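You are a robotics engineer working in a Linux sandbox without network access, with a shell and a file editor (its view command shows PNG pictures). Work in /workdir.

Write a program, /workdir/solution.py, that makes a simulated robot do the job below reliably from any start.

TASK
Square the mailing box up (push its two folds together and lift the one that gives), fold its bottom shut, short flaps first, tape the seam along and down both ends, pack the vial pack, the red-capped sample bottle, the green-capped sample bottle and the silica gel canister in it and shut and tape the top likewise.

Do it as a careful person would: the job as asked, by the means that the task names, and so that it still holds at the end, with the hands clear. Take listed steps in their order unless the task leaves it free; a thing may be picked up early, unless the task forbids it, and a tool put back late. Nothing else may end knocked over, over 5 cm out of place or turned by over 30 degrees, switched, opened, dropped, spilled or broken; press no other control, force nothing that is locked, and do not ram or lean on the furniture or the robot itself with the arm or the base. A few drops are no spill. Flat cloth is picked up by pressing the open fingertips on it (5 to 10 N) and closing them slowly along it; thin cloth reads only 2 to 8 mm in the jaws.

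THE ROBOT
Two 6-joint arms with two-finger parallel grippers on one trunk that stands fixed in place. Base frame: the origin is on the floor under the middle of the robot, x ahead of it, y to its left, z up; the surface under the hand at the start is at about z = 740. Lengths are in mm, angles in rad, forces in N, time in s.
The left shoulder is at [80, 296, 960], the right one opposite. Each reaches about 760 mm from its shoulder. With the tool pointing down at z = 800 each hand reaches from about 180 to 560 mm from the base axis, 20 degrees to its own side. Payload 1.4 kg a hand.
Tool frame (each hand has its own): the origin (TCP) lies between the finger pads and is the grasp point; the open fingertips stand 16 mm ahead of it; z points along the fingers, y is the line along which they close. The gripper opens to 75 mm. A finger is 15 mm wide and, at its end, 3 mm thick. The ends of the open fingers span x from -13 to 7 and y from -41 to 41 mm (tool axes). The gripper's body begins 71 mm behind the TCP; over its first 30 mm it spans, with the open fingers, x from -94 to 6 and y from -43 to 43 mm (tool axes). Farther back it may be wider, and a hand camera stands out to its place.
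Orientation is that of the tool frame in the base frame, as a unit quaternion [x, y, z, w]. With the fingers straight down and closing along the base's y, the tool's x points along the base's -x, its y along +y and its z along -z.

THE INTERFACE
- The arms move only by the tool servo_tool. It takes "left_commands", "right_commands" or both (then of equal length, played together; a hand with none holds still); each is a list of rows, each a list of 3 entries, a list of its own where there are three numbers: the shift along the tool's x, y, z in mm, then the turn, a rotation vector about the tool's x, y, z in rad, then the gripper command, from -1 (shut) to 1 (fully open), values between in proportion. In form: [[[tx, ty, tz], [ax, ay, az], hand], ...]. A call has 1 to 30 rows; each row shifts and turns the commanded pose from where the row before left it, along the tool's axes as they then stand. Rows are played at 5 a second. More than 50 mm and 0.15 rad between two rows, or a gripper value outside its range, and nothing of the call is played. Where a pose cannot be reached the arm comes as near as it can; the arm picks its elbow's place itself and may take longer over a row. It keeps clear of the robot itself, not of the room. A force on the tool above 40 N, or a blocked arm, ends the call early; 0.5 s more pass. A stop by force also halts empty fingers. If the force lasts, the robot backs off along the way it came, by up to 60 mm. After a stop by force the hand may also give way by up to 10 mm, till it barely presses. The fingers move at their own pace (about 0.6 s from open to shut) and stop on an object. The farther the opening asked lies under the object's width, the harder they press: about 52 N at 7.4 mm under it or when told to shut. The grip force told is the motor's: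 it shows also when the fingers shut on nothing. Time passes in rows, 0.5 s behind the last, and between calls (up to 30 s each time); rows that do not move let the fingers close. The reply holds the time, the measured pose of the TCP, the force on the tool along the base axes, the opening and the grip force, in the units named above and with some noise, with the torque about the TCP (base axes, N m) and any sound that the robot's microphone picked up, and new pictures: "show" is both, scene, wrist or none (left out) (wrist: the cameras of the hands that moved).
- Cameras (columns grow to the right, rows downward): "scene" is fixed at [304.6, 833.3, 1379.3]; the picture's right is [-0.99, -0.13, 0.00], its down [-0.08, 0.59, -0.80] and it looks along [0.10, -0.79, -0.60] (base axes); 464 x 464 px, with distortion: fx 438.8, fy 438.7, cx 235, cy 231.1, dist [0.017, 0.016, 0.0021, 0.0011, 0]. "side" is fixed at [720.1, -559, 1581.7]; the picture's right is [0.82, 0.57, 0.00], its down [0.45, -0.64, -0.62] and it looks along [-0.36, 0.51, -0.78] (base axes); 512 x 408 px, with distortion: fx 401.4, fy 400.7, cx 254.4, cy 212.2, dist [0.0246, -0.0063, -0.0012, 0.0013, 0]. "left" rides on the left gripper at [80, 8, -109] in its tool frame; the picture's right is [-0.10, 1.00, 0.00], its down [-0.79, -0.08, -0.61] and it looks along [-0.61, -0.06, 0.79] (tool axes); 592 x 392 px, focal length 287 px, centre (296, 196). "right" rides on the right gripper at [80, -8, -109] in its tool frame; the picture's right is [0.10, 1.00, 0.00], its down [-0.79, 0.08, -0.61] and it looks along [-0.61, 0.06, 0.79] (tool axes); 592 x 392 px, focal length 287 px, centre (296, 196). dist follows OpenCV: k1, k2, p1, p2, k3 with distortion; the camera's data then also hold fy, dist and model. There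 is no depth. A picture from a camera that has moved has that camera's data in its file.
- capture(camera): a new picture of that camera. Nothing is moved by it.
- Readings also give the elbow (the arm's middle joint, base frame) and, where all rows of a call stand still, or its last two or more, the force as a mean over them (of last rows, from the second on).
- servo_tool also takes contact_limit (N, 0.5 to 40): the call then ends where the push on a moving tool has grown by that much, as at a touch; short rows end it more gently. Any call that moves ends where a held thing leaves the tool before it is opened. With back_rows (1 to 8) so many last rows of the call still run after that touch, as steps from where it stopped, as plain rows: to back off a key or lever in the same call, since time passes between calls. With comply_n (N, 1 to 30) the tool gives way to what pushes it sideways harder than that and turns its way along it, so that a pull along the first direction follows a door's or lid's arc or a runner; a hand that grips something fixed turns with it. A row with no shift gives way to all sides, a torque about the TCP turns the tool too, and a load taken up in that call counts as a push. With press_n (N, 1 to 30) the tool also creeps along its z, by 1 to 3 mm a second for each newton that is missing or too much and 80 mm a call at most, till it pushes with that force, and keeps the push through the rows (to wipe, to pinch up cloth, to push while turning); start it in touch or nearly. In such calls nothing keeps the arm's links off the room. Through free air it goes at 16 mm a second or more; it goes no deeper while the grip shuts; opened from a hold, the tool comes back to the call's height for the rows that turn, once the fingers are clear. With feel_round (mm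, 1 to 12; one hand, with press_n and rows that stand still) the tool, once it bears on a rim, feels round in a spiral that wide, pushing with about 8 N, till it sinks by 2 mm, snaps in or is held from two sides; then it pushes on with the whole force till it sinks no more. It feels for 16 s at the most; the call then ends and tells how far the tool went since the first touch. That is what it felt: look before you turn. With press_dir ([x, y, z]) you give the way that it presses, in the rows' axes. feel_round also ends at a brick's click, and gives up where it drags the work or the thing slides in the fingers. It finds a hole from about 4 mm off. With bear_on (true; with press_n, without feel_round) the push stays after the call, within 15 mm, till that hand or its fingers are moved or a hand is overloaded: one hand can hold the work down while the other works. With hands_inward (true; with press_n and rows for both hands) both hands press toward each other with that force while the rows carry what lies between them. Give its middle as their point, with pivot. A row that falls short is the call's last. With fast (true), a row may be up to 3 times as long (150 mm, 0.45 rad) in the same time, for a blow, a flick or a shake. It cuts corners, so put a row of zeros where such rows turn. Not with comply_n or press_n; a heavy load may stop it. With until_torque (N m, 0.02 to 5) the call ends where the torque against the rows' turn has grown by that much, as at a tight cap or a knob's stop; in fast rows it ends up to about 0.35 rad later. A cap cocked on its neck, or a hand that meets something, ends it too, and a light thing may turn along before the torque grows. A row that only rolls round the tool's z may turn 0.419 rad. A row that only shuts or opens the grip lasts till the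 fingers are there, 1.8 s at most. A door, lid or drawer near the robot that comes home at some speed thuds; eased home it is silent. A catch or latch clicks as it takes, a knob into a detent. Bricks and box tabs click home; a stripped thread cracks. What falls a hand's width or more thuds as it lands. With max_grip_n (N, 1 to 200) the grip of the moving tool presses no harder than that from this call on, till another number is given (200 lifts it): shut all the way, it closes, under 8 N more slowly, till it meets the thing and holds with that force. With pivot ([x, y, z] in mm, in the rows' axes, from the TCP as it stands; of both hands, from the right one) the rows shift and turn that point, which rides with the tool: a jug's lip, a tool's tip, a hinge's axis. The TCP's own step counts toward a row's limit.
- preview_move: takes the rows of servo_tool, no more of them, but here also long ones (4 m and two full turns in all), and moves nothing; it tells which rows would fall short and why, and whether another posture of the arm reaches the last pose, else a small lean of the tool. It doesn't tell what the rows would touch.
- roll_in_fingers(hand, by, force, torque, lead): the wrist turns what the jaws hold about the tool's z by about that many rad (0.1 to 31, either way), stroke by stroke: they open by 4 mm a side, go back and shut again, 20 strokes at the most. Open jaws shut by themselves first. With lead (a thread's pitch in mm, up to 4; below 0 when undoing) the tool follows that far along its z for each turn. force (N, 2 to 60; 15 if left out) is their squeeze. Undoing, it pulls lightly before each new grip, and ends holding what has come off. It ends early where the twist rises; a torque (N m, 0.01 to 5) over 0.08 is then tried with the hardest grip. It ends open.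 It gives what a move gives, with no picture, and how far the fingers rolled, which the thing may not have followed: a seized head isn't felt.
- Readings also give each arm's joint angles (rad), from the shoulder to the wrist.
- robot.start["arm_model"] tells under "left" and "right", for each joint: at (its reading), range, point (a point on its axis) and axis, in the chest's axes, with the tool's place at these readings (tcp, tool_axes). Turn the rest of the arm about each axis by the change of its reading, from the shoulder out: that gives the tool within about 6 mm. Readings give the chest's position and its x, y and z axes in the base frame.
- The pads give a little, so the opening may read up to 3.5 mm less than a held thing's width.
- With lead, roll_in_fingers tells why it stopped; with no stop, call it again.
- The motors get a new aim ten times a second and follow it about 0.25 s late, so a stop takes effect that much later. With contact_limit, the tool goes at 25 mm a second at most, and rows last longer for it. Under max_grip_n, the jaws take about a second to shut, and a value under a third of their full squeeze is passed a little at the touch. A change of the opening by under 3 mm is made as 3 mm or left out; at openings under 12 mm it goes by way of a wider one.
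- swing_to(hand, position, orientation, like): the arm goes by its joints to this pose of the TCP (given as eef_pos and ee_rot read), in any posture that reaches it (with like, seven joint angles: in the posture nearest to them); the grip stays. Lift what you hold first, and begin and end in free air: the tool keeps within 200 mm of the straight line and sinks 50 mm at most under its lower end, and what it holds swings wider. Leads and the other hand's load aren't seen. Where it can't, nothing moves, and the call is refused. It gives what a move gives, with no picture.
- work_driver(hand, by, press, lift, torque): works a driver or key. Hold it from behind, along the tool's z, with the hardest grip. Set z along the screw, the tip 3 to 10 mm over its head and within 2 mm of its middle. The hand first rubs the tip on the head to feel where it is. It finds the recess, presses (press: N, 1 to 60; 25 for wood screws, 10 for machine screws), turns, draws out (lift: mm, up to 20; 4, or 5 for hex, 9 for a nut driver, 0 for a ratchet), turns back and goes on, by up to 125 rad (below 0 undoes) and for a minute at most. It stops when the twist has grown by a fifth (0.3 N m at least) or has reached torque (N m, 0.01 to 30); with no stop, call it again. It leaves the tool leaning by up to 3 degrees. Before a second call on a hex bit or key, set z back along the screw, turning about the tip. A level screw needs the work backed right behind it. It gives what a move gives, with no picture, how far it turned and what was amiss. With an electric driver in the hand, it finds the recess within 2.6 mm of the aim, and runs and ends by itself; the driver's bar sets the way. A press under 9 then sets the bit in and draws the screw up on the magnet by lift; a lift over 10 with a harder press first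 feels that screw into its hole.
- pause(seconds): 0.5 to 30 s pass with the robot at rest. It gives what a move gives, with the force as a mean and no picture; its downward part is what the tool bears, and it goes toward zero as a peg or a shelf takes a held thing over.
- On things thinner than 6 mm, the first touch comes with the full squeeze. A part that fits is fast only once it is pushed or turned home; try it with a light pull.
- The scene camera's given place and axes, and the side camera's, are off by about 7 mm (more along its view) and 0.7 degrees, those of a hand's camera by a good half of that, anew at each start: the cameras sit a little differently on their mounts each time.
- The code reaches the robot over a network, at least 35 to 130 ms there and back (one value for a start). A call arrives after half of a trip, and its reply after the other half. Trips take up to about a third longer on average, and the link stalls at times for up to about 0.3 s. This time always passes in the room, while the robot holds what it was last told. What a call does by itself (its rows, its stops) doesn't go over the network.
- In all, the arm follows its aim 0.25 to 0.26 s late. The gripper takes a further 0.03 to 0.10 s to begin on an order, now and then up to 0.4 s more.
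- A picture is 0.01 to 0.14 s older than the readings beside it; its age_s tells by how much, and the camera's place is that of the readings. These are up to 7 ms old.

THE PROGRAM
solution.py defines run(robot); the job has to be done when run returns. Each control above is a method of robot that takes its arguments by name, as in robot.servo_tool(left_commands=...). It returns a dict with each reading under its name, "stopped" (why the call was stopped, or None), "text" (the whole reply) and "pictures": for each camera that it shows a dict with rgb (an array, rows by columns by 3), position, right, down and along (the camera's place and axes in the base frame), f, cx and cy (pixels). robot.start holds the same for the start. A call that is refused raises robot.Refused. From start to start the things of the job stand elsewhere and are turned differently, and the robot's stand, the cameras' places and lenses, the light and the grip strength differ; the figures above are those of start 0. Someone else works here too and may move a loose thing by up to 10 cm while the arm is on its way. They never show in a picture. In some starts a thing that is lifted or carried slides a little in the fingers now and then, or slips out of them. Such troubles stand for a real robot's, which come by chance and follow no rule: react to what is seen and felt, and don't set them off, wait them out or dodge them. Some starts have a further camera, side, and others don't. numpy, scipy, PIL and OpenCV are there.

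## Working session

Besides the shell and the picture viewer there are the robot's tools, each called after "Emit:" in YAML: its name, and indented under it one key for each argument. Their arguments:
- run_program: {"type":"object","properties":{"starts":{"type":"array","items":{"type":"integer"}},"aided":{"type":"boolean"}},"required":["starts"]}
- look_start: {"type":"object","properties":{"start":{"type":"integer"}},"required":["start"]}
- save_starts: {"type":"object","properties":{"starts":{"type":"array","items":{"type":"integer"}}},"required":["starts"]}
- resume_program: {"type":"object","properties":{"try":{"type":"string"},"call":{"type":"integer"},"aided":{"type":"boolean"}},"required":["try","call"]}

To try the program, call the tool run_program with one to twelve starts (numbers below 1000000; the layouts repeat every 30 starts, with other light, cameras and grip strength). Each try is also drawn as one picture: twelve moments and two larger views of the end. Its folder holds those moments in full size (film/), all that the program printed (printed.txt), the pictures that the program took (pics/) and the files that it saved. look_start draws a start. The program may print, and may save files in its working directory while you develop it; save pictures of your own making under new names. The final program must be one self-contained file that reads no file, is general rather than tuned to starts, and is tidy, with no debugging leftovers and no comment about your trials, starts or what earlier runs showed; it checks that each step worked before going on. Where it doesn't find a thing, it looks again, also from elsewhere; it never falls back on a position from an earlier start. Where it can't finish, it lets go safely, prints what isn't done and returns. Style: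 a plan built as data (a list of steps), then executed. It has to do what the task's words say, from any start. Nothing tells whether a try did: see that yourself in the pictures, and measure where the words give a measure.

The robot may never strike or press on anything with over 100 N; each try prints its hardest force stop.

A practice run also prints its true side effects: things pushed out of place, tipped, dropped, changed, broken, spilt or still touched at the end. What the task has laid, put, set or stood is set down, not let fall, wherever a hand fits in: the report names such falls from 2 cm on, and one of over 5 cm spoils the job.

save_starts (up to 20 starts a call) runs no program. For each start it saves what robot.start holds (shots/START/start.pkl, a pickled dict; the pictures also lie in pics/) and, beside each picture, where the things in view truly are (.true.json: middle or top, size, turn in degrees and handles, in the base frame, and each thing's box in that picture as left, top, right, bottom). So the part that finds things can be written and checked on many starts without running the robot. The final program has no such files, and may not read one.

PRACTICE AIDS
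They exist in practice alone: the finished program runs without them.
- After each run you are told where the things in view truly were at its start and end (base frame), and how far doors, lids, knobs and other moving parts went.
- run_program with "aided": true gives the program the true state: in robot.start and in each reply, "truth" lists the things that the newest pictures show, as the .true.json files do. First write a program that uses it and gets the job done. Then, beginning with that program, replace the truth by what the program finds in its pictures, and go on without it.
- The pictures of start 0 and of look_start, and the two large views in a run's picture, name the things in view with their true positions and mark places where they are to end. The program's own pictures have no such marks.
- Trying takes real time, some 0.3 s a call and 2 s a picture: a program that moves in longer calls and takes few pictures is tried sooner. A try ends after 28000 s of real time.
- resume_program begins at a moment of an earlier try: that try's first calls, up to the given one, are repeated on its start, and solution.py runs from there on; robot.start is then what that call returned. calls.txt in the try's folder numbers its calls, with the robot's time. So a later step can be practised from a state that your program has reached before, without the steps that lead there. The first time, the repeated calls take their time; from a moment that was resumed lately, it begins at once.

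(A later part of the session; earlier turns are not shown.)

```bash
cd /workdir && cat src/d_vision.py
```

```text
# ---------------------------------------------------------------- the box's shape

CARD = 3.5
LONG, SHORT = 240.0, 170.0
WALL_HEIGHTS = vec(101, 94, 101, 94)
FLAP, SLOT = 86.0, 7.0
CUBE = np.array([(a, b, c) for a in (-1, 1) for b in (-1, 1) for c in (-1, 1)], float)


@dataclass(frozen=True)
class Box:
    """Frame in the middle of the tube: x along the long walls, z along the tube.

    The sides count from the long wall at -y through +x. flaps[0] are at -z, flaps[1] at +z; 0 is open, 90 is shut.
    """
    frame: np.ndarray
    shear: float = 90.0
    flaps: np.ndarray = field(default_factory=lambda: np.zeros((2, 4)))

    def changed(self, by):
        """Shifted and turned along the base's axes (6 numbers), sheared (1) and with its flaps moved (8)."""
        frame = pose(self.frame[:3, 3] + by[:3], turn(by[3:6]) @ self.frame[:3, :3])
        return Box(frame, self.shear + by[6], self.flaps + by[7:].reshape(2, 4))

    @property
    def middle(self):
        return carry(self.frame, vec(SHORT / 2 * cos(self.shear), SHORT / 2 * (sin(self.shear) - 1), 0))

    def corners(self):
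        """The eight corners of each of the four walls and the eight flaps."""
        lean = SHORT * heading(self.shear)
        start = vec(-LONG / 2, -SHORT / 2, 0) + np.array([0 * X, LONG * X, LONG * X + lean, lean])
        run = np.roll(start, -1, 0) - start
        length = np.linalg.norm(run, axis=1)[:, None]
        along = run / length
        out = np.c_[along[:, 1], -along[:, 0], np.zeros(4)]
        middle, rise = start + run / 2 + out * CARD / 2, WALL_HEIGHTS[:, None] / 2 * Z
        centres, halves = [middle], [(run / 2, out * CARD / 2, rise)]
        for end, angles in zip((-1, 1), self.flaps[:, :, None]):
            way = end * Z * cos(angles) - out * sin(angles)
            face = out * cos(angles) + end * Z * sin(angles)
            centres.append(middle + end * rise + way * FLAP / 2)
            halves.append((along * (length - SLOT) / 2, face * CARD / 2, way * FLAP / 2))
        halves = np.concatenate([np.stack(h, 1) for h in halves])
        return carry(self.frame, np.concatenate(centres)[:, None] + CUBE @ halves)


# ---------------------------------------------------------------- pictures

def camera_pose(picture):
    return pose(picture["position"], axes(vec(*picture["along"]), vec(*picture["right"])))


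class View:
    """One picture. `reading` is the pose read for the hand that carries the camera, if one does."""

    def __init__(self, name, picture, reading, balls):
        self.name, self.reading, self.balls, self.rgb = name, reading, balls, picture["rgb"]
        self.focal = vec(picture["f"], picture.get("fy") or picture["f"])
        self.centre = vec(picture["cx"], picture["cy"])
        self.dist = np.zeros(5) if picture.get("dist") is None else np.array(picture["dist"], float)
        self.given = self.frame = camera_pose(picture)
        self.masks = None
        self.size = vec(*self.rgb.shape[1::-1])
        self.colour = cv2.GaussianBlur(self.rgb.astype(np.float32), (0, 0), 0.7)
        red, green, blue = np.moveaxis(self.colour + 6, 2, 0)
        self.warmth = red - blue
        warm = (red > 1.3 * blue) & (red > green) | (red > 258) & (blue < 220)
        self.tan = (warm & (red < 2.1 * green) & (green > 1.08 * blue)).astype(np.float32)
        self.free = np.ones(self.rgb.shape[:2], np.float32)

    def tape(self):
        red, green, blue = np.moveaxis(self.colour + 6, 2, 0)
        return ((red > 1.7 * blue) & (green > blue) & (red > 1.1 * green)).astype(np.float32)

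    def hide_gripper(self, width):
        finger = np.array([(7, -2, 18), (-14, -2, 18), (7, 6, 18), (-14, 6, 18),
                           (7, -2, -71), (-96, -2, -71), (7, 30, -71), (-96, 30, -71)], float)
        parts = [(finger + Y * width / 2) * vec(1, side, 1) for side in (-1, 1)]
        for part in parts + [vec(-44, 0, -100) + CUBE * vec(54, 55, 34)]:
            pixels = self.project(carry(self.reading, part))
            cv2.fillConvexPoly(self.free, cv2.convexHull(pixels.astype(np.int32)), 0)
        self.free = cv2.erode(self.free, np.ones((21, 21), np.uint8))

    def project(self, points, frame=None):
        frame = self.frame if frame is None else frame
        local = (points - frame[:3, 3]) @ frame[:3, :3]
        flat = np.clip(local[..., :2] / np.maximum(local[..., 2:], 1), -6, 6)
        x, y = flat[..., 0], flat[..., 1]
        k1, k2, p1, p2, k3 = self.dist
        r = np.minimum(x * x + y * y, 1.5)
        bent = np.stack([x * k + 2 * p1 * x * y + p2 * (r + 2 * x * x), y * k + p1 * (r + 2 * y * y) + 2 * p2 * x * y], -1)
        return bent * self.focal + self.centre - 0.5

    @staticmethod
    def sample(image, pixels):
        pixels = pixels.astype(np.float32)
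        values = cv2.remap(image, np.atleast_2d(pixels[..., 0]), np.atleast_2d(pixels[..., 1]), cv2.INTER_LINEAR)
        return values.reshape(pixels.shape[:-1] + image.shape[2:])

    def sees(self, points):
        """Which of the points lie in the picture and are not behind an arm."""
        pixels = self.project(points)
        seen = (self.sample(self.free, pixels) > 0.99) & (pixels > 4).all(-1) & (pixels < self.size - 5).all(-1)
        rays = points - self.frame[:3, 3]
        reach = np.linalg.norm(rays, axis=-1, keepdims=True)
        centres = self.balls[:, :3] - self.frame[:3, 3]
        depth = rays / reach @ centres.T
        near = (centres ** 2).sum(1) - depth ** 2 < self.balls[:, 3] ** 2
        return seen & ~(near & (depth > 0) & (depth < reach + 40)).any(-1)

    def silhouette(self, corners):
        """The mask that convex solids cover, and each solid's outline as a ring of corner numbers."""
        mask, rings = np.zeros(self.rgb.shape[:2], np.uint8), []
        for solid in self.project(corners).astype(np.float32):
            ring = cv2.convexHull(solid, returnPoints=False)[:, 0]
            cv2.fillConvexPoly(mask, np.round(solid[ring] * 8).astype(np.int32), 1, shift=3)
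            rings.append(ring)
        return mask, rings

    def rim(self, corners):
        """Points on the solids' common outline, as weights of all their corners; their normals; their edges."""
        mask, rings = self.silhouette(corners)
        flat, count = corners.reshape(-1, 3), corners.shape[1]
        pixels = self.project(flat)
        mixes, normals, edges = [], [], []
        for solid, ring in enumerate(rings):
            ring = ring + solid * count
            for a, b in zip(ring, np.roll(ring, -1)):
                run = pixels[b] - pixels[a]
                if norm(run) < 10:
                    continue
                number = int(min(24, norm(run) / 4))
                mix = np.zeros((number, len(flat)))
                mix[:, b] = (np.arange(number) + 1) / (number + 1)
                mix[:, a] = 1 - mix[:, b]
                mixes.append(mix)
                normals += [vec(run[1], -run[0]) / norm(run)] * number
                edges += [len(mixes)] * number
        if not mixes:
            return np.zeros((0, len(flat))), np.zeros((0, 2)), np.zeros(0, int)
        mixes, normals, edges = np.vstack(mixes), np.array(normals), np.array(edges)
        outside = self.project(mixes @ flat)[:, None] + normals[:, None] * vec(2.2, 3.5, 5)[:, None]
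        keep = (self.sample(mask.astype(np.float32), outside).max(1) < 0.3) & self.sees(mixes @ flat)
        return mixes[keep], normals[keep], edges[keep]

    def find_edges(self, pixels, normals, reach):
        """How far along each normal the card ends; nan where it does not."""
        steps = np.arange(-reach - 3, reach + 4.0)
        line = pixels[:, None] + normals[:, None] * steps[:, None]
        warmth, tan, free = (self.sample(image, line) for image in (self.warmth, self.tan, self.free))
        drop = warmth[:, :-2] - warmth[:, 2:]
        before, peak, after = drop[:, 1:-3], drop[:, 2:-2], drop[:, 3:-1]
        inside = np.maximum(tan[:, :-6], tan[:, 1:-5]) > 0.5
        fits = (peak >= before) & (peak > after) & (peak > 6) & inside & (tan[:, 6:] < 0.5) & (free[:, 6:] > 0.99)
        score = fits * np.sqrt(np.abs(peak)) / (1 + (2 * steps[3:-3] / reach) ** 2)
        rows, best = np.arange(len(pixels)), score.argmax(1)
        a, b, c = before[rows, best], peak[rows, best], after[rows, best]
        return np.where(fits[rows, best], steps[3:-3][best] + (c - a) / (2 * (2 * b - a - c) + 1e-6), np.nan)


Fit = namedtuple("Fit", "box share counts doubt errors spread")
Fit.__doc__ = "The fitted box, the share of its outline that was found, each view's (found, visible) points, and the spreads."


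class Eyes:
    """Fits the box's outline to pictures, and with it the errors of both arms and of all cameras."""
    SLOTS = {"left": slice(0, 18), "right": slice(18, 36), "scene": slice(36, 42), "side": slice(42, 48)}
    ARM_SPREAD = [1.5, 2, 2, 2.5, 2.5, 1.5] + [8, 6, 5, 0.8, 0.8, 0.3] + [3, 3, 3, 0.35, 0.35, 0.35]
    CAMERA_SPREAD = [7, 7, 12, 0.7, 0.7, 0.7]
    WOBBLE = vec(0.6, 0.6, 0.6, 0.12, 0.12, 0.12)

    def __init__(self, arms):
        self.arms = arms
        self.errors = np.zeros(48)
        self.spread = np.diag(vec(*self.ARM_SPREAD * 2, *self.CAMERA_SPREAD * 2) ** 2)

    def camera(self, view, errors=None):
        """Where a view's camera truly stood."""
        own = self.errors[self.SLOTS[view.name]] if errors is None else errors
        if view.reading is None:
            return view.given @ nudge(own)
        return self.arms[view.name].true_pose(view.reading, own) @ inverse(view.reading) @ view.given @ nudge(own[12:])

    def sensitivity(self, view):
        own = self.errors[self.SLOTS[view.name]]
        base = self.camera(view, own)
        return np.array([gap_between(base, self.camera(view, own + e * 0.01)) for e in np.eye(len(own))]).T / 0.01

    def fit(self, views, box, loose, reaches=(24, 16, 10, 6, 4, 3)):
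        free, known = np.flatnonzero(loose), len(self.errors)
        first = known + len(free)
        prior = np.zeros((first + 6 * len(views),) * 2)
        prior[:known, :known] = np.linalg.inv(self.spread)
        prior[known:, known:] = np.diag(np.r_[loose[free], np.tile(self.WOBBLE, len(views))] ** -2.0)
        state, change = np.zeros(len(prior)), np.zeros(15)
        slopes = [self.sensitivity(view) for view in views]
        for reach in np.repeat(reaches, 2):
            corners = box.changed(change).corners()
            moved = [box.changed(change + e * 0.01).corners().reshape(-1, 3) for e in np.eye(15)[free]]
            normal, pull, counts = prior.copy(), -prior @ state, np.zeros((len(views), 2))
            for number, view in enumerate(views):
                slot, own = self.SLOTS[view.name], slice(first + 6 * number, first + 6 * number + 6)
                view.frame = self.camera(view, self.errors[slot] + state[slot]) @ nudge(state[own])
                mixes, normals, edges = view.rim(corners)
                if len(mixes) < 8:
                    continue
                points = mixes @ corners.reshape(-1, 3)
                pixels = view.project(points)
                offsets = view.find_edges(pixels, normals, reach)
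                weights = np.nan_to_num((1 + (offsets / (0.4 * reach)) ** 2) ** -2.0)
                counts[number] = (np.abs(offsets) < 2).sum(), len(offsets)
                weights /= (np.bincount(edges)[edges] / 2 + 2) * (0.15 * reach) ** 2
                others = [view.project(points, view.frame @ nudge(e * 0.01)) for e in np.eye(6)]
                others += [view.project(mixes @ c) for c in moved]
                rates = ((np.array(others) - pixels) * normals).sum(-1).T / 0.01
                rows = np.zeros((len(pixels), len(prior)))
                rows[:, own], rows[:, slot], rows[:, known:first] = rates[:, :6], rates[:, :6] @ slopes[number], rates[:, 6:]
                normal += rows.T @ (rows * weights[:, None])
                pull += rows.T @ (weights * np.nan_to_num(offsets))
            state += np.linalg.solve(normal, pull)
            change[free] = state[known:first]
        doubt, others = np.zeros(15), np.r_[:known, first:len(prior)]
        doubt[free] = np.sqrt(np.diag(np.linalg.inv(normal))[known:first])
        spread = np.linalg.inv(normal[np.ix_(others, others)])
        return Fit(box.changed(change), counts[:, 0].sum() / max(counts[:, 1].sum(), 40), counts, doubt,
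                   self.errors + state[:known], spread[:known, :known])

    def learn(self, fit):
        self.errors, self.spread = fit.errors, fit.spread
        for hand, arm in self.arms.items():
            arm.errors = self.errors[self.SLOTS[hand]][:12]


def looseness(shift=0.0, yaw=0.0, shear=0.0, lower=(0, 0, 0, 0), upper=(0, 0, 0, 0), tilt=0.0):
    """How far each of the box's 15 numbers may be from what is expected."""
    return vec(shift, shift, 3 * tilt, tilt, tilt, yaw, shear, *lower, *upper)


def flat_box(centre, angle):
    """The flat box with the given middle; `angle` points to the fold that gives."""
    along = heading(angle)
    return Box(pose(level(centre, TABLE + CARD + SHORT / 2) - along * SHORT / 2, axes(cross(along, Z), along)), 2.2)


def upright_box(centre, angle, flaps):
    """The box standing on its lower flaps, open or shut; `angle` is the azimuth of its length."""
    height = WALL_HEIGHTS[0] / 2 + (2 if flaps[0, 0] > 45 else FLAP)
    return Box(pose(level(centre, TABLE + height), turn(Z, angle)), 90.0, flaps)


class Chart:
    """A grid of 5 mm cells on the table, onto which pictures are laid."""
    CELL = 5.0
    XY = np.stack(np.meshgrid(np.arange(0, 900, CELL), np.arange(-800, 800, CELL), indexing="ij"), -1)

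    @classmethod
    def lay(cls, view, image, height):
        """The image's values on the cells at that height, and which of the cells the view sees."""
        points = np.dstack([cls.XY, np.full(cls.XY.shape[:2], height)])
        return view.sample(image, view.project(points)), view.sees(points[::2, ::2]).repeat(2, 0).repeat(2, 1)

    @classmethod
    def distance(cls, place):
        return np.linalg.norm(cls.XY - place[:2], axis=-1)


def spot_flat_box(views):
    """Roughly where the flat box lies: the tan patch that best matches its outline."""
    layers = [Chart.lay(view, view.tan, TABLE + 10) for view in views]
    evidence = sum((2 * tan - 1) * seen for tan, seen in layers) / np.maximum(sum(seen for _, seen in layers), 1)
    offsets = np.stack(np.meshgrid(*[np.arange(-280, 281, Chart.CELL)] * 2, indexing="ij"), -1)
    best = (0, None)
    for angle in range(-180, 0, 5):
        beyond = (np.abs(offsets @ turn(Z, angle)[:2, :2]) - vec(205, 136)).max(-1)
        scores = cv2.filter2D(evidence, -1, np.select([beyond < 0, beyond < 30], [1.0, -1.0]), borderType=cv2.BORDER_CONSTANT)
        cell = np.unravel_index(scores.argmax(), scores.shape)
        if scores[cell] > best[0]:
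            best = (scores[cell], flat_box(Chart.XY[cell], angle))
    if best[0] < 2000:
        raise Trouble("the flat box is not in sight")
    return best[1]


def flat_place(box):
    """The middle of the flat box, and the azimuth of the fold that gives."""
    return level(box.frame[:3, 3] + box.frame[:3, 0] * SHORT / 2, TABLE), azimuth(box.frame[:3, 0])


def right_way_round(views, box):
    """The slots between the upper flaps lie off the middle, away from the fold that gives."""
    centre, angle = flat_place(box)
    grid = np.stack(np.meshgrid(np.arange(-52, -17.0), np.r_[-125:-60:5, 65:130:5], [11.0], indexing="ij"), -1)[:, :, 0]

    def slot_darkness(way):
        points, darkness = carry(pose(centre, turn(Z, way)), grid), []
        for view in views:
            seen = view.sees(points).all(0)
            if seen.sum() > 5:
                profile = view.sample(view.colour[..., 0], view.project(points))[:, seen].mean(1)
                darkness.append(1 - profile.min() / np.median(profile))
        return np.mean(darkness or [0])

    return flat_box(centre, max((angle, angle + 180), key=slot_darkness))
```

```bash
cd /workdir && cat src/e_things.py src/f_job.py
```

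```text
# ---------------------------------------------------------------- the loose things

def disc(*radii):
    return np.array([r * heading(a + r) for r in radii for a in range(0, 360, 20)])


def oblong(x0, x1, y0, y1):
    """Points round a rectangle."""
    xs, ys = np.linspace(x0, x1, 14), np.linspace(y0, y1, 5)
    return np.array([(x, y, 0) for x in xs for y in (y0, y1)] + [(x, y, 0) for x in (x0, x1) for y in ys])


@dataclass(frozen=True)
class Kind:
    """What a thing looks like from above: points on its top that have its colour, and points round it that have not."""
    name: str
    colour: str
    height: float
    radius: float
    inside: np.ndarray
    outside: np.ndarray
    period: float = 0.0


VIALS = Kind("vial pack", "white", 38, 19, np.vstack([oblong(-36, 36, -15, 18), oblong(-30, 30, -12, 2)]),
             np.vstack([oblong(-42, 42, -21, 24), oblong(-50, 50, -28, 31)]), 180)
RED = Kind("red-capped sample bottle", "red", 70, 13, disc(5, 11), disc(16, 22))
GREEN = Kind("green-capped sample bottle", "green", 70, 13, disc(5, 11), disc(16, 22))
CANISTER = Kind("silica gel canister", "white", 42, 22, disc(10, 20), disc(25, 33))
GUN = Kind("tape gun", "blue", 54, 37, np.vstack([disc(20, 34), oblong(-180, -72, -32, -17) - 8 * Z]),
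           np.vstack([disc(41, 48), oblong(-200, -58, -39, -10) - 8 * Z]), 360)
ITEMS = (VIALS, RED, GREEN, CANISTER)


def colours(view):
    """Masks of the colours that tell the things apart, judged against the table's own blue."""
    red, green, blue = np.moveaxis(view.colour + 6, 2, 0)
    cool = np.log(blue / red)
    laid, seen = Chart.lay(view, np.dstack([cool, green]), TABLE)
    laid = laid[seen & (laid[..., 0] > 0.12) & (Chart.distance(400 * X) < 550)]
    tint, light = np.median(laid, 0) if len(laid) > 20 else (0.35, 110)
    masks = {"red": (red > 1.4 * green) & (green < 1.22 * blue),
             "green": (green > 1.25 * red) & (green > 1.12 * blue),
             "white": (cool < 0.3 * tint) & (cool > -0.3) & (green > 0.9 * light) & (red < 1.2 * green) & (green < 1.15 * red),
             "blue": (cool > 1.2 * tint + 0.17) & (blue > green),
             "table": (cool > 0.5 * tint) & (cool < 1.25 * tint + 0.15) & (blue > green)}
    return {name: mask.astype(np.float32) for name, mask in masks.items()}


def match(kind, views, places):
    """How well the thing fits the pictures at each place (x, y, angle): 1 at best."""
    points = np.vstack([kind.inside, kind.outside])
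    c, s = cos(places[:, 2:]), sin(places[:, 2:])
    world = np.stack([places[:, :1] + c * points[:, 0] - s * points[:, 1], places[:, 1:2] + s * points[:, 0] + c * points[:, 1],
                      np.broadcast_to(points[:, 2] + TABLE + kind.height, (len(places), len(points)))], -1)
    total, count = np.zeros(world.shape[:2]), np.full(world.shape[:2], 1e-6)
    for view in views:
        middle = world[len(world) // 2].mean(0)
        if view.sees(middle + disc(0, 25)).mean() > 0.3:
            pixels, ray = view.project(world), view.frame[:3, 3] - middle
            weight = view.sample(view.free, pixels) * unit(ray)[2] ** 2 / norm(ray)
            total, count = total + weight * view.sample(view.masks[kind.colour], pixels), count + weight
    share = np.where(count > 1e-4, total / count, 0.5)
    return share[:, :len(kind.inside)].mean(1) - share[:, len(kind.inside):].mean(1)


def spot(kind, views, near=None, radius=140, taken=()):
    """The pose on the table of a thing that the views show, or None."""
    evidence, count = 0, 0.3
    for view in views:
        view.masks = view.masks or colours(view)
        mask, seen = Chart.lay(view, view.masks[kind.colour], TABLE + kind.height)
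        evidence, count = evidence + mask * seen, count + seen
    offsets = np.hypot(*np.mgrid[-12:13, -12:13]) * Chart.CELL
    core, ring = offsets < kind.radius, (offsets > kind.radius + 6) & (offsets < kind.radius + 22)
    scores = cv2.filter2D(evidence / count, -1, core / core.sum() - ring / ring.sum())
    if near is not None:
        scores[Chart.distance(near) > radius] = 0
    for place in taken:
        scores[Chart.distance(place) < 35] = 0
    best = (0.5, None)
    for _ in range(5):
        cell = np.unravel_index(scores.argmax(), scores.shape)
        if scores[cell] < 0.15:
            break
        place = vec(*Chart.XY[cell], 0)
        scores[Chart.distance(place) < 30] = 0
        for step, turns in ((4, np.arange(-kind.period / 2, kind.period / 2 + 1, 5)), (2, np.arange(-6, 7, 1.5)), (1, np.arange(-2, 2.1, 0.5))):
            shifts = np.arange(-3, 4) * step
            places = place + np.stack(np.meshgrid(shifts, shifts, turns if kind.period else [0]), -1).reshape(-1, 3)
            fits = match(kind, views, places)
            place = places[fits > fits.max() - 0.01].mean(0) if step < 4 else places[fits.argmax()]
        if fits.max() > best[0]:
            best = (fits.max(), pose(level(place, TABLE), turn(Z, place[2])))
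    return best[1]


def bare_table(views):
    """The cells of the chart where the pictures show the table top."""
    votes, count = 0, 0
    for view in views:
        view.masks = view.masks or colours(view)
        mask, seen = Chart.lay(view, view.masks["table"], TABLE)
        votes, count = votes + mask * seen, count + seen
    return cv2.medianBlur((votes > 0.34 * count + 0.1).astype(np.uint8), 5) > 0


# ---------------------------------------------------------------- the job's state, and looking

VIEWPOINTS = [(270, 220, 1000, 90), (510, 220, 1000, 120), (450, 160, 1060, -90), (270, 400, 1060, -90), (270, 160, 1000, -60)]
TIP = vec(0, 0, 16)


class Job:
    """What is known so far. `shapes` are other states that the box may be in during the present step."""

    def __init__(self, robot):
        self.rig = Rig(robot)
        self.box = self.table = self.gun_home = self.gun_in_hand = None
        self.things, self.packed, self.loads = {}, set(), {}
        self.shapes, self.attempt = [], 0
        self.trim, self.lane = np.zeros(4), 0.0

    def others(self, kind):
        """The places of all other things that stand on the table."""
        return {name: place for name, place in self.things.items() if name != kind.name and name not in self.packed}


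def mirrored(hand, x, y, z):
    """A place given for the left hand, or its mirror image for the right."""
    return vec(x, y * SIDE[hand], z)


def overlook(job, *hands):
    """Takes the hands up and back to where their cameras see the box."""
    target = vec(430, 0, TABLE) if job.box is None else level(job.box.middle, job.box.corners()[..., 2].mean())
    job.rig.travel(**{hand: gazing(hand, mirrored(hand, 200, 290, 1170), target)._replace(grip=OPEN) for hand in hands})


def sure(fit, loose):
    limits = np.r_[2.2, 2.2, 4, 2, 2, 0.9, 3, np.full(8, np.inf)]
    return fit.share > max(0.66, 0.84 - 0.04 * len(fit.counts)) and fit.counts[:, 0].sum() > 60 and (fit.doubt < np.maximum(limits, 0.05 * loose)).all()


def search(job, views, loose):
    """Fits the box as it is expected; failing that, in the other shapes that it may have and in places round about."""
    eyes = job.rig.eyes
    fit = eyes.fit(views, job.box, loose)
    if fit.share < 0.8:
        starts = [job.box.changed(np.r_[far * heading(way), 0, 0, 20 * (-1) ** (way // 45) * (far < 60), np.zeros(9)])
                  for far in (45, 95) for way in range(0, 360, 45)]
        rough = max((eyes.fit(views, start, loose * 1.5, (30, 20, 12, 6)) for start in [*job.shapes, *starts]), key=lambda f: f.share)
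        fit = max(fit, eyes.fit(views, rough.box, loose, (10, 6, 4, 3)), key=lambda f: f.share)
    return fit


def look(job, loose, free=HANDS):
    """Finds the box again, with one camera after another until that is sure; the free hands may move for it."""
    rig, views = job.rig, []
    for moved in ((), free):
        if moved:
            overlook(job, *moved)
        worth = {}
        for name in moved or (*HANDS, *rig.fixed):
            outlook = rig.outlook(name)
            worth[name] = len(outlook.rim(job.box.corners())[0]) * (norm(outlook.frame[:3, 3] - job.box.middle) > 230)
        for name in sorted((name for name in worth if worth[name] > 30), key=worth.get, reverse=True):
            views.append(rig.view(name))
            fit = search(job, views, loose)
            if sure(fit, loose):
                job.box = fit.box
                return views
    raise Trouble("the box is not where it should be")


def inspect(job, loose):
    """Finds the box again. Returns pictures of it from both hands, and any others that this took."""
    views = look(job, loose)
    return views + [job.rig.view(hand) for hand in HANDS if hand not in [view.name for view in views]]


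def survey(job):
    """Finds the flat box, and learns the arms' and cameras' errors from pictures of it. Then finds the other things."""
    rig = job.rig
    overlook(job, *HANDS)
    views = [rig.view(name) for name in (*rig.fixed, *HANDS)]
    box = rig.eyes.fit(views, spot_flat_box(views), looseness(25, 6), (40, 24, 16, 10, 6, 4)).box
    box = right_way_round(views, box)
    target = np.clip(flat_place(box)[0], vec(380, -90, 0), vec(500, 90, TABLE))
    for x, y, z, roll in VIEWPOINTS:
        rig.travel(**{hand: gazing(hand, mirrored(hand, x, y, z), target, roll * SIDE[hand]) for hand in HANDS})
        rig.pause(0.5)
        views += [rig.view(hand) for hand in HANDS]
    rig.travel(**{hand: gazing(hand, mirrored(hand, 260, 400, 1130), mirrored(hand, 420, 440, TABLE)) for hand in HANDS})
    rig.pause(0.5)
    views += [rig.view(hand) for hand in HANDS]
    fit = rig.eyes.fit(views, box, looseness(25, 6), (40, 24, 16, 10, 6, 4, 3, 3))
    if fit.share < 0.8 or (fit.counts[:, 0] < 0.5 * fit.counts[:, 1] - 10).any():
        raise Trouble("the pictures of the flat box do not agree")
    rig.eyes.learn(fit)
    job.box, job.table, job.things = fit.box, bare_table(views), {}
    for kind in (*ITEMS, GUN):
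        job.things[kind.name] = find(job, kind, views)


def find(job, kind, views, near=None):
    """Where a thing stands: by these views, or else by new ones from other places."""
    rig, others = job.rig, [place[:3, 3] for place in job.others(kind).values()]
    hands = sorted(HANDS, key=lambda hand: 0 if near is None else -near[1] * SIDE[hand])
    stations = [(hand, x, y) for hand in hands for x, y in ((400, 330), (540, 150), (300, 130), (520, 480))]
    while True:
        place = spot(kind, views, near, taken=others)
        if place is not None:
            return place
        if not stations:
            raise Trouble(f"the {kind.name} is not in sight")
        hand, x, y = stations.pop(0)
        rig.travel(**{hand: gazing(hand, mirrored(hand, 170 + 0.3 * x, 130 + 0.6 * y, 1170), mirrored(hand, x, y, TABLE))})
        views, near = [rig.view(hand)], None
```

```bash
cd /workdir && cat src/g_arrange.py src/h_box.py
```

```text
# ---------------------------------------------------------------- picking up and setting down

FLAT_PLACE, FLAT_ANGLE = vec(430, -45, TABLE), -90
GRASP_HEIGHT = {VIALS.name: 33, RED.name: 69, GREEN.name: 69, CANISTER.name: 35}
GRASP_WIDTH = {VIALS.name: 45, RED.name: 27, GREEN.name: 27, CANISTER.name: 44, GUN.name: 22}
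GUN_REST = pose(vec(480, -420, TABLE), turn(Z, 70))
GUN_BALLS = np.vstack([beads(vec(-180, -24, 29), vec(100, -50, 29), 25, 10), beads(10 * Z, 10 * Z, 62, 1)])
LEAST_ROOM = -6
GENTLE, HARD = {"max_grip_n": 18}, {"max_grip_n": 200}


def obstacles(job, kind):
    """Balls that cover the other things on the table, and the box once it stands."""
    shapes = {VIALS.name: beads(vec(-20, 0, 16), vec(20, 0, 16), 28, 3), CANISTER.name: beads(20 * Z, 20 * Z, 28, 1), GUN.name: GUN_BALLS}
    placed = [(place, shapes.get(name, beads(20 * Z, 52 * Z, 20, 2))) for name, place in job.others(kind).items()]
    if job.box.shear > 45:
        placed.append((job.box.frame, np.c_[CUBE * vec(65, 30, 45) + 40 * Z, np.full(8, 75)]))
    return np.vstack([np.c_[carry(place, balls[:, :3]), balls[:, 3]] for place, balls in placed])


def clearance(a, b):
    return (np.linalg.norm(a[:, None, :3] - b[None, :, :3], axis=2) - a[:, None, 3] - b[None, :, 3]).min()


def grasp_pose(job, hand, kind, place, lean=0):
    """The pose in which the hand holds the thing at that place with most room, and how much room that is."""
    rig, point, others = job.rig, place[:3, 3] + GRASP_HEIGHT[kind.name] * Z, obstacles(job, kind)
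    outward = azimuth(point - rig.arms[hand].base)
    angles = azimuth(place[:3, 0]) + vec(0, 180) if kind.period else outward + np.arange(-100, 101, 10)

    def room(tool):
        balls = rig.arms[hand].balls(tool, GRASP_WIDTH[kind.name] + 24)
        column = np.hypot(*(balls[-34:, :2] - rig.arms[hand].base[:2]).T) - balls[-34:, 3] - 85
        return min(rig.slack(hand, Goal(tool)), clearance(balls, others) + 4, column.min(), 25) - abs(wrap(azimuth(-tool[:3, 0]) - outward)) / 50

    tool = max((pose(point, turn(Z, angle) @ turn(Y, -lean) @ DOWN) for angle in angles), key=room)
    return tool, room(tool)


def above(job, hand, tool, height, grip=None):
    return Goal(job.rig.within_reach(hand, shifted(tool, height * Z)), grip)


def nearest_hands(place):
    return sorted(HANDS, key=lambda hand: -place[1, 3] * SIDE[hand])


def check_hold(job, hand, kind):
    if abs(job.rig.width(hand) - GRASP_WIDTH[kind.name]) > 9:
        raise Trouble(f"the fingers do not hold the {kind.name}")


def release(job, hand, room):
    job.rig.set_grip(hand, opening(job.rig.width(hand) + room))
    job.loads.pop(hand, None)


def take(job, hand, kind, grasp, squeeze):
    """Shuts the fingers on the thing, having looked at it from close by. `grasp` tells the tool's pose for its place."""
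    rig, wide, height = job.rig, opening(GRASP_WIDTH[kind.name] + 30), 130 if kind is GUN else 75
    tool = grasp(job.things[kind.name])
    for _ in range(4):
        rig.travel(**{hand: above(job, hand, tool, 170, OPEN)})
        rig.move(hold=1, **{hand: above(job, hand, tool, height, OPEN)})
        job.things[kind.name] = place = find(job, kind, [rig.view(hand)], job.things[kind.name][:3, 3])
        before, tool = tool, grasp(place)
        if norm(tool[:3, 3] - before[:3, 3]) < 20 and norm(rig.point(hand) - tool[:3, 3]) < height + 35:
            break
    rig.move(**{hand: above(job, hand, tool, 65, wide)})
    rig.settle(**{hand: Goal(shifted(tool, 36 * Z))})
    rig.play({hand: [(shifted(rig.aim[hand], -36 * Z), None)]}, 10, 4, 1)
    rig.set_grip(hand, SHUT, **squeeze)
    check_hold(job, hand, kind)
    job.loads[hand] = (kind, tool)
    return tool


def pick(job, hand, kind, lean=0):
    """Lifts the thing. Returns how far above its foot it is held."""
    def grasp(place):
        tool, room = grasp_pose(job, hand, kind, place, lean)
        if room < LEAST_ROOM:
            raise Trouble(f"there is no room to take the {kind.name}")
        return tool

    tool = take(job, hand, kind, grasp, GENTLE)
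    height = job.rig.point(hand)[2] - TABLE
    job.rig.move(pace=15, **{hand: [above(job, hand, tool, 30), above(job, hand, tool, 110)]})
    return height


def set_down(job, hand, kind, tool):
    rig = job.rig
    rig.travel(pace=30, **{hand: above(job, hand, tool, 115)})
    rig.move(pace=15, **{hand: Goal(shifted(tool, 15 * Z))})
    rig.settle(**{hand: Goal(shifted(tool, -1 * Z))})
    release(job, hand, 22)
    rig.move(pace=20, **{hand: [above(job, hand, tool, 40), above(job, hand, tool, 150)]})


def reaches(job, hand, kind, place):
    """The least lean with which the hand has room to take the thing there, or None."""
    return next((lean for lean in (0, 12, 24, 36, 48) if grasp_pose(job, hand, kind, place, lean)[1] > 2), None)


# ---------------------------------------------------------------- making room

def flat_outline(centre, angle, margin):
    """The chart's cells that the flat box covers there."""
    return (np.abs((Chart.XY - centre[:2]) @ turn(Z, angle)[:2, :2]) < vec(205, 137) + margin).all(-1)


def next_flat_place(centre, angle):
    """Where the next push takes the flat box: it comes away from the back of the table before it turns far."""
    shift, swing = FLAT_PLACE - centre, wrap(FLAT_ANGLE - angle)
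    if abs(swing) > 35 and shift[0] < -30:
        swing = 0
    return centre + shift * min(1, 130 / (norm(shift) + 1e-6)), angle + np.clip(swing, -36, 36)


def work_area(job):
    """The cells that the box, the hands and the gun will sweep, widened by a thing's size."""
    x, y = np.moveaxis(Chart.XY, 2, 0)
    area = (y < 275) & ((y > -345) | (x > 340))
    centre, angle = flat_place(job.box)
    for _ in range(8 if job.box.shear < 45 else 0):
        after, turned = next_flat_place(centre, angle)
        for part in (0, 0.33, 0.67):
            area |= flat_outline(centre + (after - centre) * part, angle + (turned - angle) * part, 50)
        centre, angle = after, turned
    return area


def parking_place(job, hand, kind, lean):
    """A place on bare table, outside the work area, where the hand can set the thing down and take it again."""
    edge = cv2.distanceTransform(job.table.astype(np.uint8), cv2.DIST_L2, 3) * Chart.CELL
    apart = np.min([Chart.distance(ball) - ball[3] for ball in obstacles(job, kind)], 0)
    out = Chart.distance(job.rig.arms[hand].base)
    score = np.minimum(edge, 55) * 2 + np.minimum(apart, 95) - np.abs(out - 340) / 8 - Chart.distance(job.things[kind.name][:3, 3]) / 20
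    score[work_area(job) | (edge < (50 if kind.period else 27)) | (apart < 45) | (out < 205) | (out > 470)] = -np.inf
    score[Chart.XY[..., 1] * SIDE[hand] < 0] = -np.inf
    while score.max() > -np.inf:
        point = level(Chart.XY[np.unravel_index(score.argmax(), score.shape)], TABLE)
        place = pose(point, turn(Z, azimuth(point - job.rig.arms[hand].base)))
        if min(grasp_pose(job, hand, kind, place, angle)[1] for angle in (0, lean)) > 1:
            return place
        score[Chart.distance(point) < 18] = -np.inf
    return None


def park(job, kind):
    """Sets a thing aside, where it can be taken upright later."""
    place = job.things[kind.name]
    for hand in nearest_hands(place):
        lean = reaches(job, hand, kind, place)
        target = None if lean is None else parking_place(job, hand, kind, lean)
        if target is not None:
            break
    else:
        raise Trouble(f"there is no place for the {kind.name}")
    height = pick(job, hand, kind, lean)
    set_down(job, hand, kind, shifted(grasp_pose(job, hand, kind, target, lean)[0], (height - GRASP_HEIGHT[kind.name]) * Z))
    job.things[kind.name] = target


def make_room(job, kind):
    place = job.things[kind.name]
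    in_the_way = work_area(job)[Chart.distance(place[:3, 3]) < (30 if kind.period else 5)].any()
    if in_the_way or reaches(job, nearest_hands(place)[0], kind, place) != 0:
        park(job, kind)


def prodding(job, hand, point, press=0.0, drag=NONE):
    """Shut fingertips at the point, leaning outward as far as the arm needs."""
    out = level(point - job.rig.arms[hand].base)
    lean = np.interp(norm(out), (350, 480, 620), (10, 22, 48))
    return touching(point, axes(unit(out) * sin(lean) - Z * cos(lean), -out), TIP, SHUT, drag - press * Z)


def slide(job, centre, after, swing, offsets, press):
    """Pushes the box over the table with a fingertip of each hand on its top."""
    rig = job.rig

    def points(part):
        return {hand: centre + (after - centre) * part + turn(Z, swing * part) @ offsets[hand] for hand in HANDS}

    def goals(part, force, up=0, pull=0.0, extra=None):
        ahead = points(part + 0.01)
        return {hand: prodding(job, hand, point + up * Z + (extra[hand] if extra else 0), force, pull * unit(ahead[hand] - point + 1e-9))
                for hand, point in points(part).items()}

    def path(*stages):
        return {hand: [stage[hand] for stage in stages] for hand in HANDS}

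    rig.travel(**goals(0, 0, 60))
    rig.move(pace=10, hold=1, **path(goals(0, 0, 6), goals(0, press)))
    starts = {hand: rig.point(hand, TIP) - point for hand, point in points(0).items()}
    rig.move(pace=9, hold=1, **path(*[goals(part, press, pull=0.35 * press) for part in np.linspace(0, 1, 5)]))
    extra = {hand: NONE for hand in HANDS}
    for _ in range(3):
        lags = {hand: level(point + starts[hand] - rig.point(hand, TIP)) for hand, point in points(1).items()}
        if max(map(norm, lags.values())) < 3:
            break
        extra = {hand: extra[hand] + np.clip(lags[hand], -15, 15) for hand in HANDS}
        rig.move(pace=6, hold=1, **goals(1, press, pull=0.35 * press, extra=extra))
    rig.move(pace=12, **path(goals(1, press), goals(1, 0), goals(1, 0, 50)))


def place_flat_box(job):
    for _ in range(7):
        overlook(job, *HANDS)
        look(job, looseness(30, 10))
        centre, angle = flat_place(job.box)
        if norm(centre - FLAT_PLACE) < 16 and abs(wrap(angle - FLAT_ANGLE)) < 5:
            return
        after, turned = next_flat_place(centre, angle)
        nearer = np.clip(vec(400, 0, TABLE) - centre, -35, 35)
        offsets = {hand: nearer + 10 * Z + turn(Z, (angle - turned) / 2) @ mirrored(hand, 0, 85, 0) for hand in HANDS}
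        slide(job, centre, after, turned - angle, offsets, 6)
        job.box = flat_box(after, turned)
    raise Trouble("the flat box will not slide into place")


# ---------------------------------------------------------------- squaring the box and standing it up

SQUARE_ENOUGH, FOLDING_ANGLE = 78, 109
BOTTOM_PLACE, PACKING_PLACE, TIPPING_PLACE = vec(420, -15, TABLE), vec(410, -10, TABLE), vec(480, 0, TABLE)


def square_up(job):
    """The left hand stops one fold. The right pushes the other toward it and lifts it, well past square, as card springs back."""
    if job.box.shear > SQUARE_ENOUGH:
        return
    flat = job.box.shear < 8
    if flat and job.attempt:
        place_flat_box(job)
    rig, (centre, angle) = job.rig, flat_place(job.box)
    along, slant, most = heading(angle), (40, 48, 34)[job.attempt % 3], 27 + 3 * min(job.attempt, 2)
    job.shapes += [replace(job.box, shear=shear) for shear in (2.2, 30.0, 60.0, 88.0)]

    def leaning(lean):
        return axes(along * sin(lean) - Z * cos(lean), cross(along, Z))

    def stop(force, off=0, up=0):
        return touching(centre - (208 + off) * along + up * Z, leaning(slant), TIP, SHUT, force * along - min(9, force) * Z)

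    def span():
        return norm(rig.point("right", TIP - 37.5 * Y) - rig.point("left", TIP))

    def push(force, off=0, up=0):
        return touching(centre + (202 + off) * along + up * Z, leaning(-12), TIP - 37.5 * Y, OPEN, -force * along + np.sign(up - 1) * Z * (force > 0))

    def cradle(shear, press=0, lift=0, up=0):
        """One finger on the upper wall and one behind the fold press it toward the short wall's foot and swing it on."""
        wall = along * cos(shear) + Z * sin(shear)
        point = centre - (38 - max(0, shear - 85) / 3) * along + (2 * CARD + up) * Z + SHORT * wall
        return touching(point, leaning(-12), TIP + 37.5 * Y, OPEN, lift * (Z * cos(shear) - along * sin(shear)) - press * wall)

    def raise_fold(*stages):
        goals = [cradle(shear, press, 3.5) for shear, press in stages]
        rig.move(pace=10, left=[stop(-goal.force @ along) for goal in goals], right=goals)

    if flat:
        rig.travel(left=stop(0, 17, 130), right=push(0, 23, 130))
        rig.move(left=stop(0, 17, 40), right=push(0, 23, 40))
        rig.move(pace=8, left=[stop(0, 14, -3), stop(0, -8, -3)], right=push(0, 25, -4))
        rig.move(pace=10, hold=1, left=stop(10), right=push(10))
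        centre, at_first = centre + along * ((rig.point("left", TIP) - centre) @ along + 203), span()
        for force in (19, most):
            rig.move(pace=12, left=stop(force), right=push(force))
        rig.move(pace=6, hold=3, left=stop(most), right=push(most, -1, 28))
        raise_fold((20, 20), (30, 14), (45, 10))
        tell(f"span {span()-at_first:.0f}")
        if span() > at_first - 14:
            rig.move(pace=10, left=[stop(7), stop(0, 20), stop(0, 20, 90)], right=[push(7), push(0, 20), push(0, 20, 90)])
            raise Trouble("the fold did not give")
    else:
        rig.travel(left=stop(0, 17, 130), right=cradle(job.box.shear, up=70))
        rig.move(pace=10, left=[stop(0, 14, -3), stop(0, -3, -3)], right=[cradle(job.box.shear, up=20), cradle(job.box.shear)])
    raise_fold(*[(shear, 8) for shear in range(30, 106, 15) if shear > (45 if flat else job.box.shear)])
    rig.move(pace=10, left=stop(0), right=cradle(105, 8, 2))
    rig.move(pace=15, left=[stop(0, 30, 25), stop(0, 65, 130), stop(0, 90, 230)])
    overlook(job, "left")
    rig.move(pace=10, right=[cradle(shear, 4, 4) for shear in (115, 125, 135, 142)])
    rig.pause(5)
    tell("over")
    rig.move(pace=10, right=[cradle(shear) for shear in range(135, 89, -15)] + [cradle(88, up=45)])
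    overlook(job, "right")
    job.box = replace(job.box, shear=88.0)
    look(job, looseness(25, 8, 15))
    if job.box.shear <= SQUARE_ENOUGH:
        raise Trouble("the box has not come up square")


def upright(box):
    return box.frame[2, 2] > 0.5


def pinch_card(job):
    job.rig.set_grip("left", SHUT, **HARD)
    if not 1 < job.rig.width("left") < 8:
        raise Trouble("the fingers missed the flap")


def stand_up(job, place):
    """Pinches the upper flap at the near end and tips the box up onto its far end."""
    if upright(job.box):
        return
    rig, box = job.rig, job.box
    standing = upright_box(place, FOLDING_ANGLE, np.array([box.flaps[0], np.zeros(4)]))
    job.shapes.append(standing)
    half = WALL_HEIGHTS[0] / 2 + (FLAP if box.flaps[0, 0] < 45 else 3)
    start, first = level(box.middle, TABLE), azimuth(-box.frame[:3, 2])
    pinch = axes(heading(-32), heading(58))

    def at(tip, pitch, up=0, back=0, grip=None):
        frame = turn(Z, first + wrap(FOLDING_ANGLE - 90 - first) * tip / 90) @ turn(Y, tip)
        middle = start + (place - start) * tip / 90 + (half * sin(tip) + 87 * cos(tip) + up) * Z
        return touching(middle + frame @ vec(-111, 20, 85), frame @ turn(Y, pitch) @ pinch, back * Z, grip)

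    rig.travel(left=at(0, 22, 80, 55, 0.0))
    rig.move(left=at(0, 22, 0, 55))
    rig.move(pace=10, hold=1, left=at(0, 22, 5))
    pinch_card(job)
    rig.move(pace=15, swing=6, left=[at(tip, max(5, 22 - tip / 2), 15) for tip in range(15, 91, 15)])
    rig.move(pace=6, hold=1, left=at(90, 2.5, -3))
    rig.set_grip("left", 0.0)
    rig.move(pace=15, left=at(90, 0, 20, 70))
    overlook(job, *HANDS)
    job.box = standing
    look(job, looseness(25, 10, 5, upper=[8] * 4))
    if not upright(job.box):
        raise Trouble("the box has not come upright")


def lid(box):
    """The frame on the upright box's top: x along the seam toward the left hand, y toward the robot."""
    return pose(box.middle + WALL_HEIGHTS[0] / 2 * Z, box.frame[:3, :3])


def on_box(job, point, rotation, tip, grip=None, force=NONE):
    """Like touching, but in the axes of the box's top."""
    frame = lid(job.box)
    return touching(carry(frame, point), frame[:3, :3] @ rotation, tip, grip, frame[:3, :3] @ force)


def face_robot(job):
    """Slides the taped box to where both hands reach its end walls."""
    for _ in range(5):
        frame = lid(job.box)
        centre, angle = frame[:3, 3] + 2 * Z, azimuth(frame[:3, 0])
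        if norm(level(centre - TIPPING_PLACE)) < 22 and abs(angle - 90) < 7:
            return
        after = level(TIPPING_PLACE, centre[2])
        slide(job, centre, after, 90 - angle, {hand: 85 * SIDE[hand] * frame[:3, 0] + 15 * frame[:3, 1] for hand in HANDS}, 5)
        overlook(job, *HANDS)
        job.box = upright_box(after, 90, job.box.flaps)
        look(job, looseness(25, 10))
    raise Trouble("the box will not slide into place")


def tip_over(job):
    """Lifts the box between two fingertips, off its middle, so that it swings onto its side with the open end nearest."""
    if not upright(job.box):
        return
    face_robot(job)
    rig, frame = job.rig, lid(job.box)
    start, first = carry(frame, vec(0, 60, -50)), azimuth(frame[:3, 0])
    top, end, back = level(start, 990) + 20 * X, level(start, 884) + 35 * X, heading(first + 90)
    lying = Box(pose(level(end, TABLE + CARD + SHORT / 2), axes(back, cross(Z, back))), 90.0, job.box.flaps[::-1])
    job.shapes += [job.box, lying]

    def both(*stages):
        return {hand: [at(hand, *stage) for stage in stages] for hand in HANDS}

    def at(hand, point, roll, force=0, gap=0):
        inward, way = -SIDE[hand] * heading(first), heading(first - 90) * cos(50) - Z * sin(50)
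        rotation = axes(way * cos(78) + inward * sin(78), -way) @ turn(Z, SIDE[hand] * (128 - roll))
        return touching(point - (124.5 + gap) * inward, rotation, TIP, SHUT, force * inward + 0.6 * Z * (force > 0))

    rig.travel(**{hand: at(hand, start + 110 * Z, 0, 0, 40) for hand in HANDS})
    rig.move(pace=20, **both((start, 0, 0, 30)))
    rig.settle(**{hand: at(hand, start, 0, 0, 10) for hand in HANDS})
    rig.move(pace=8, hold=1, **both((start, 0, 11)))
    rig.move(pace=8, swing=4.5, hold=3, **both((top, 75, 11)))
    tell("top")
    rig.move(pace=8, swing=4.5, hold=1, **both((end, 90, 11)))
    rig.move(pace=10, **both((end, 90, 0, 30), (end + 110 * Z, 90, 0, 40)))
    overlook(job, *HANDS)
    job.box = lying
    look(job, looseness(25, 10, 5))
    if upright(job.box):
        raise Trouble("the box has not tipped over")
```

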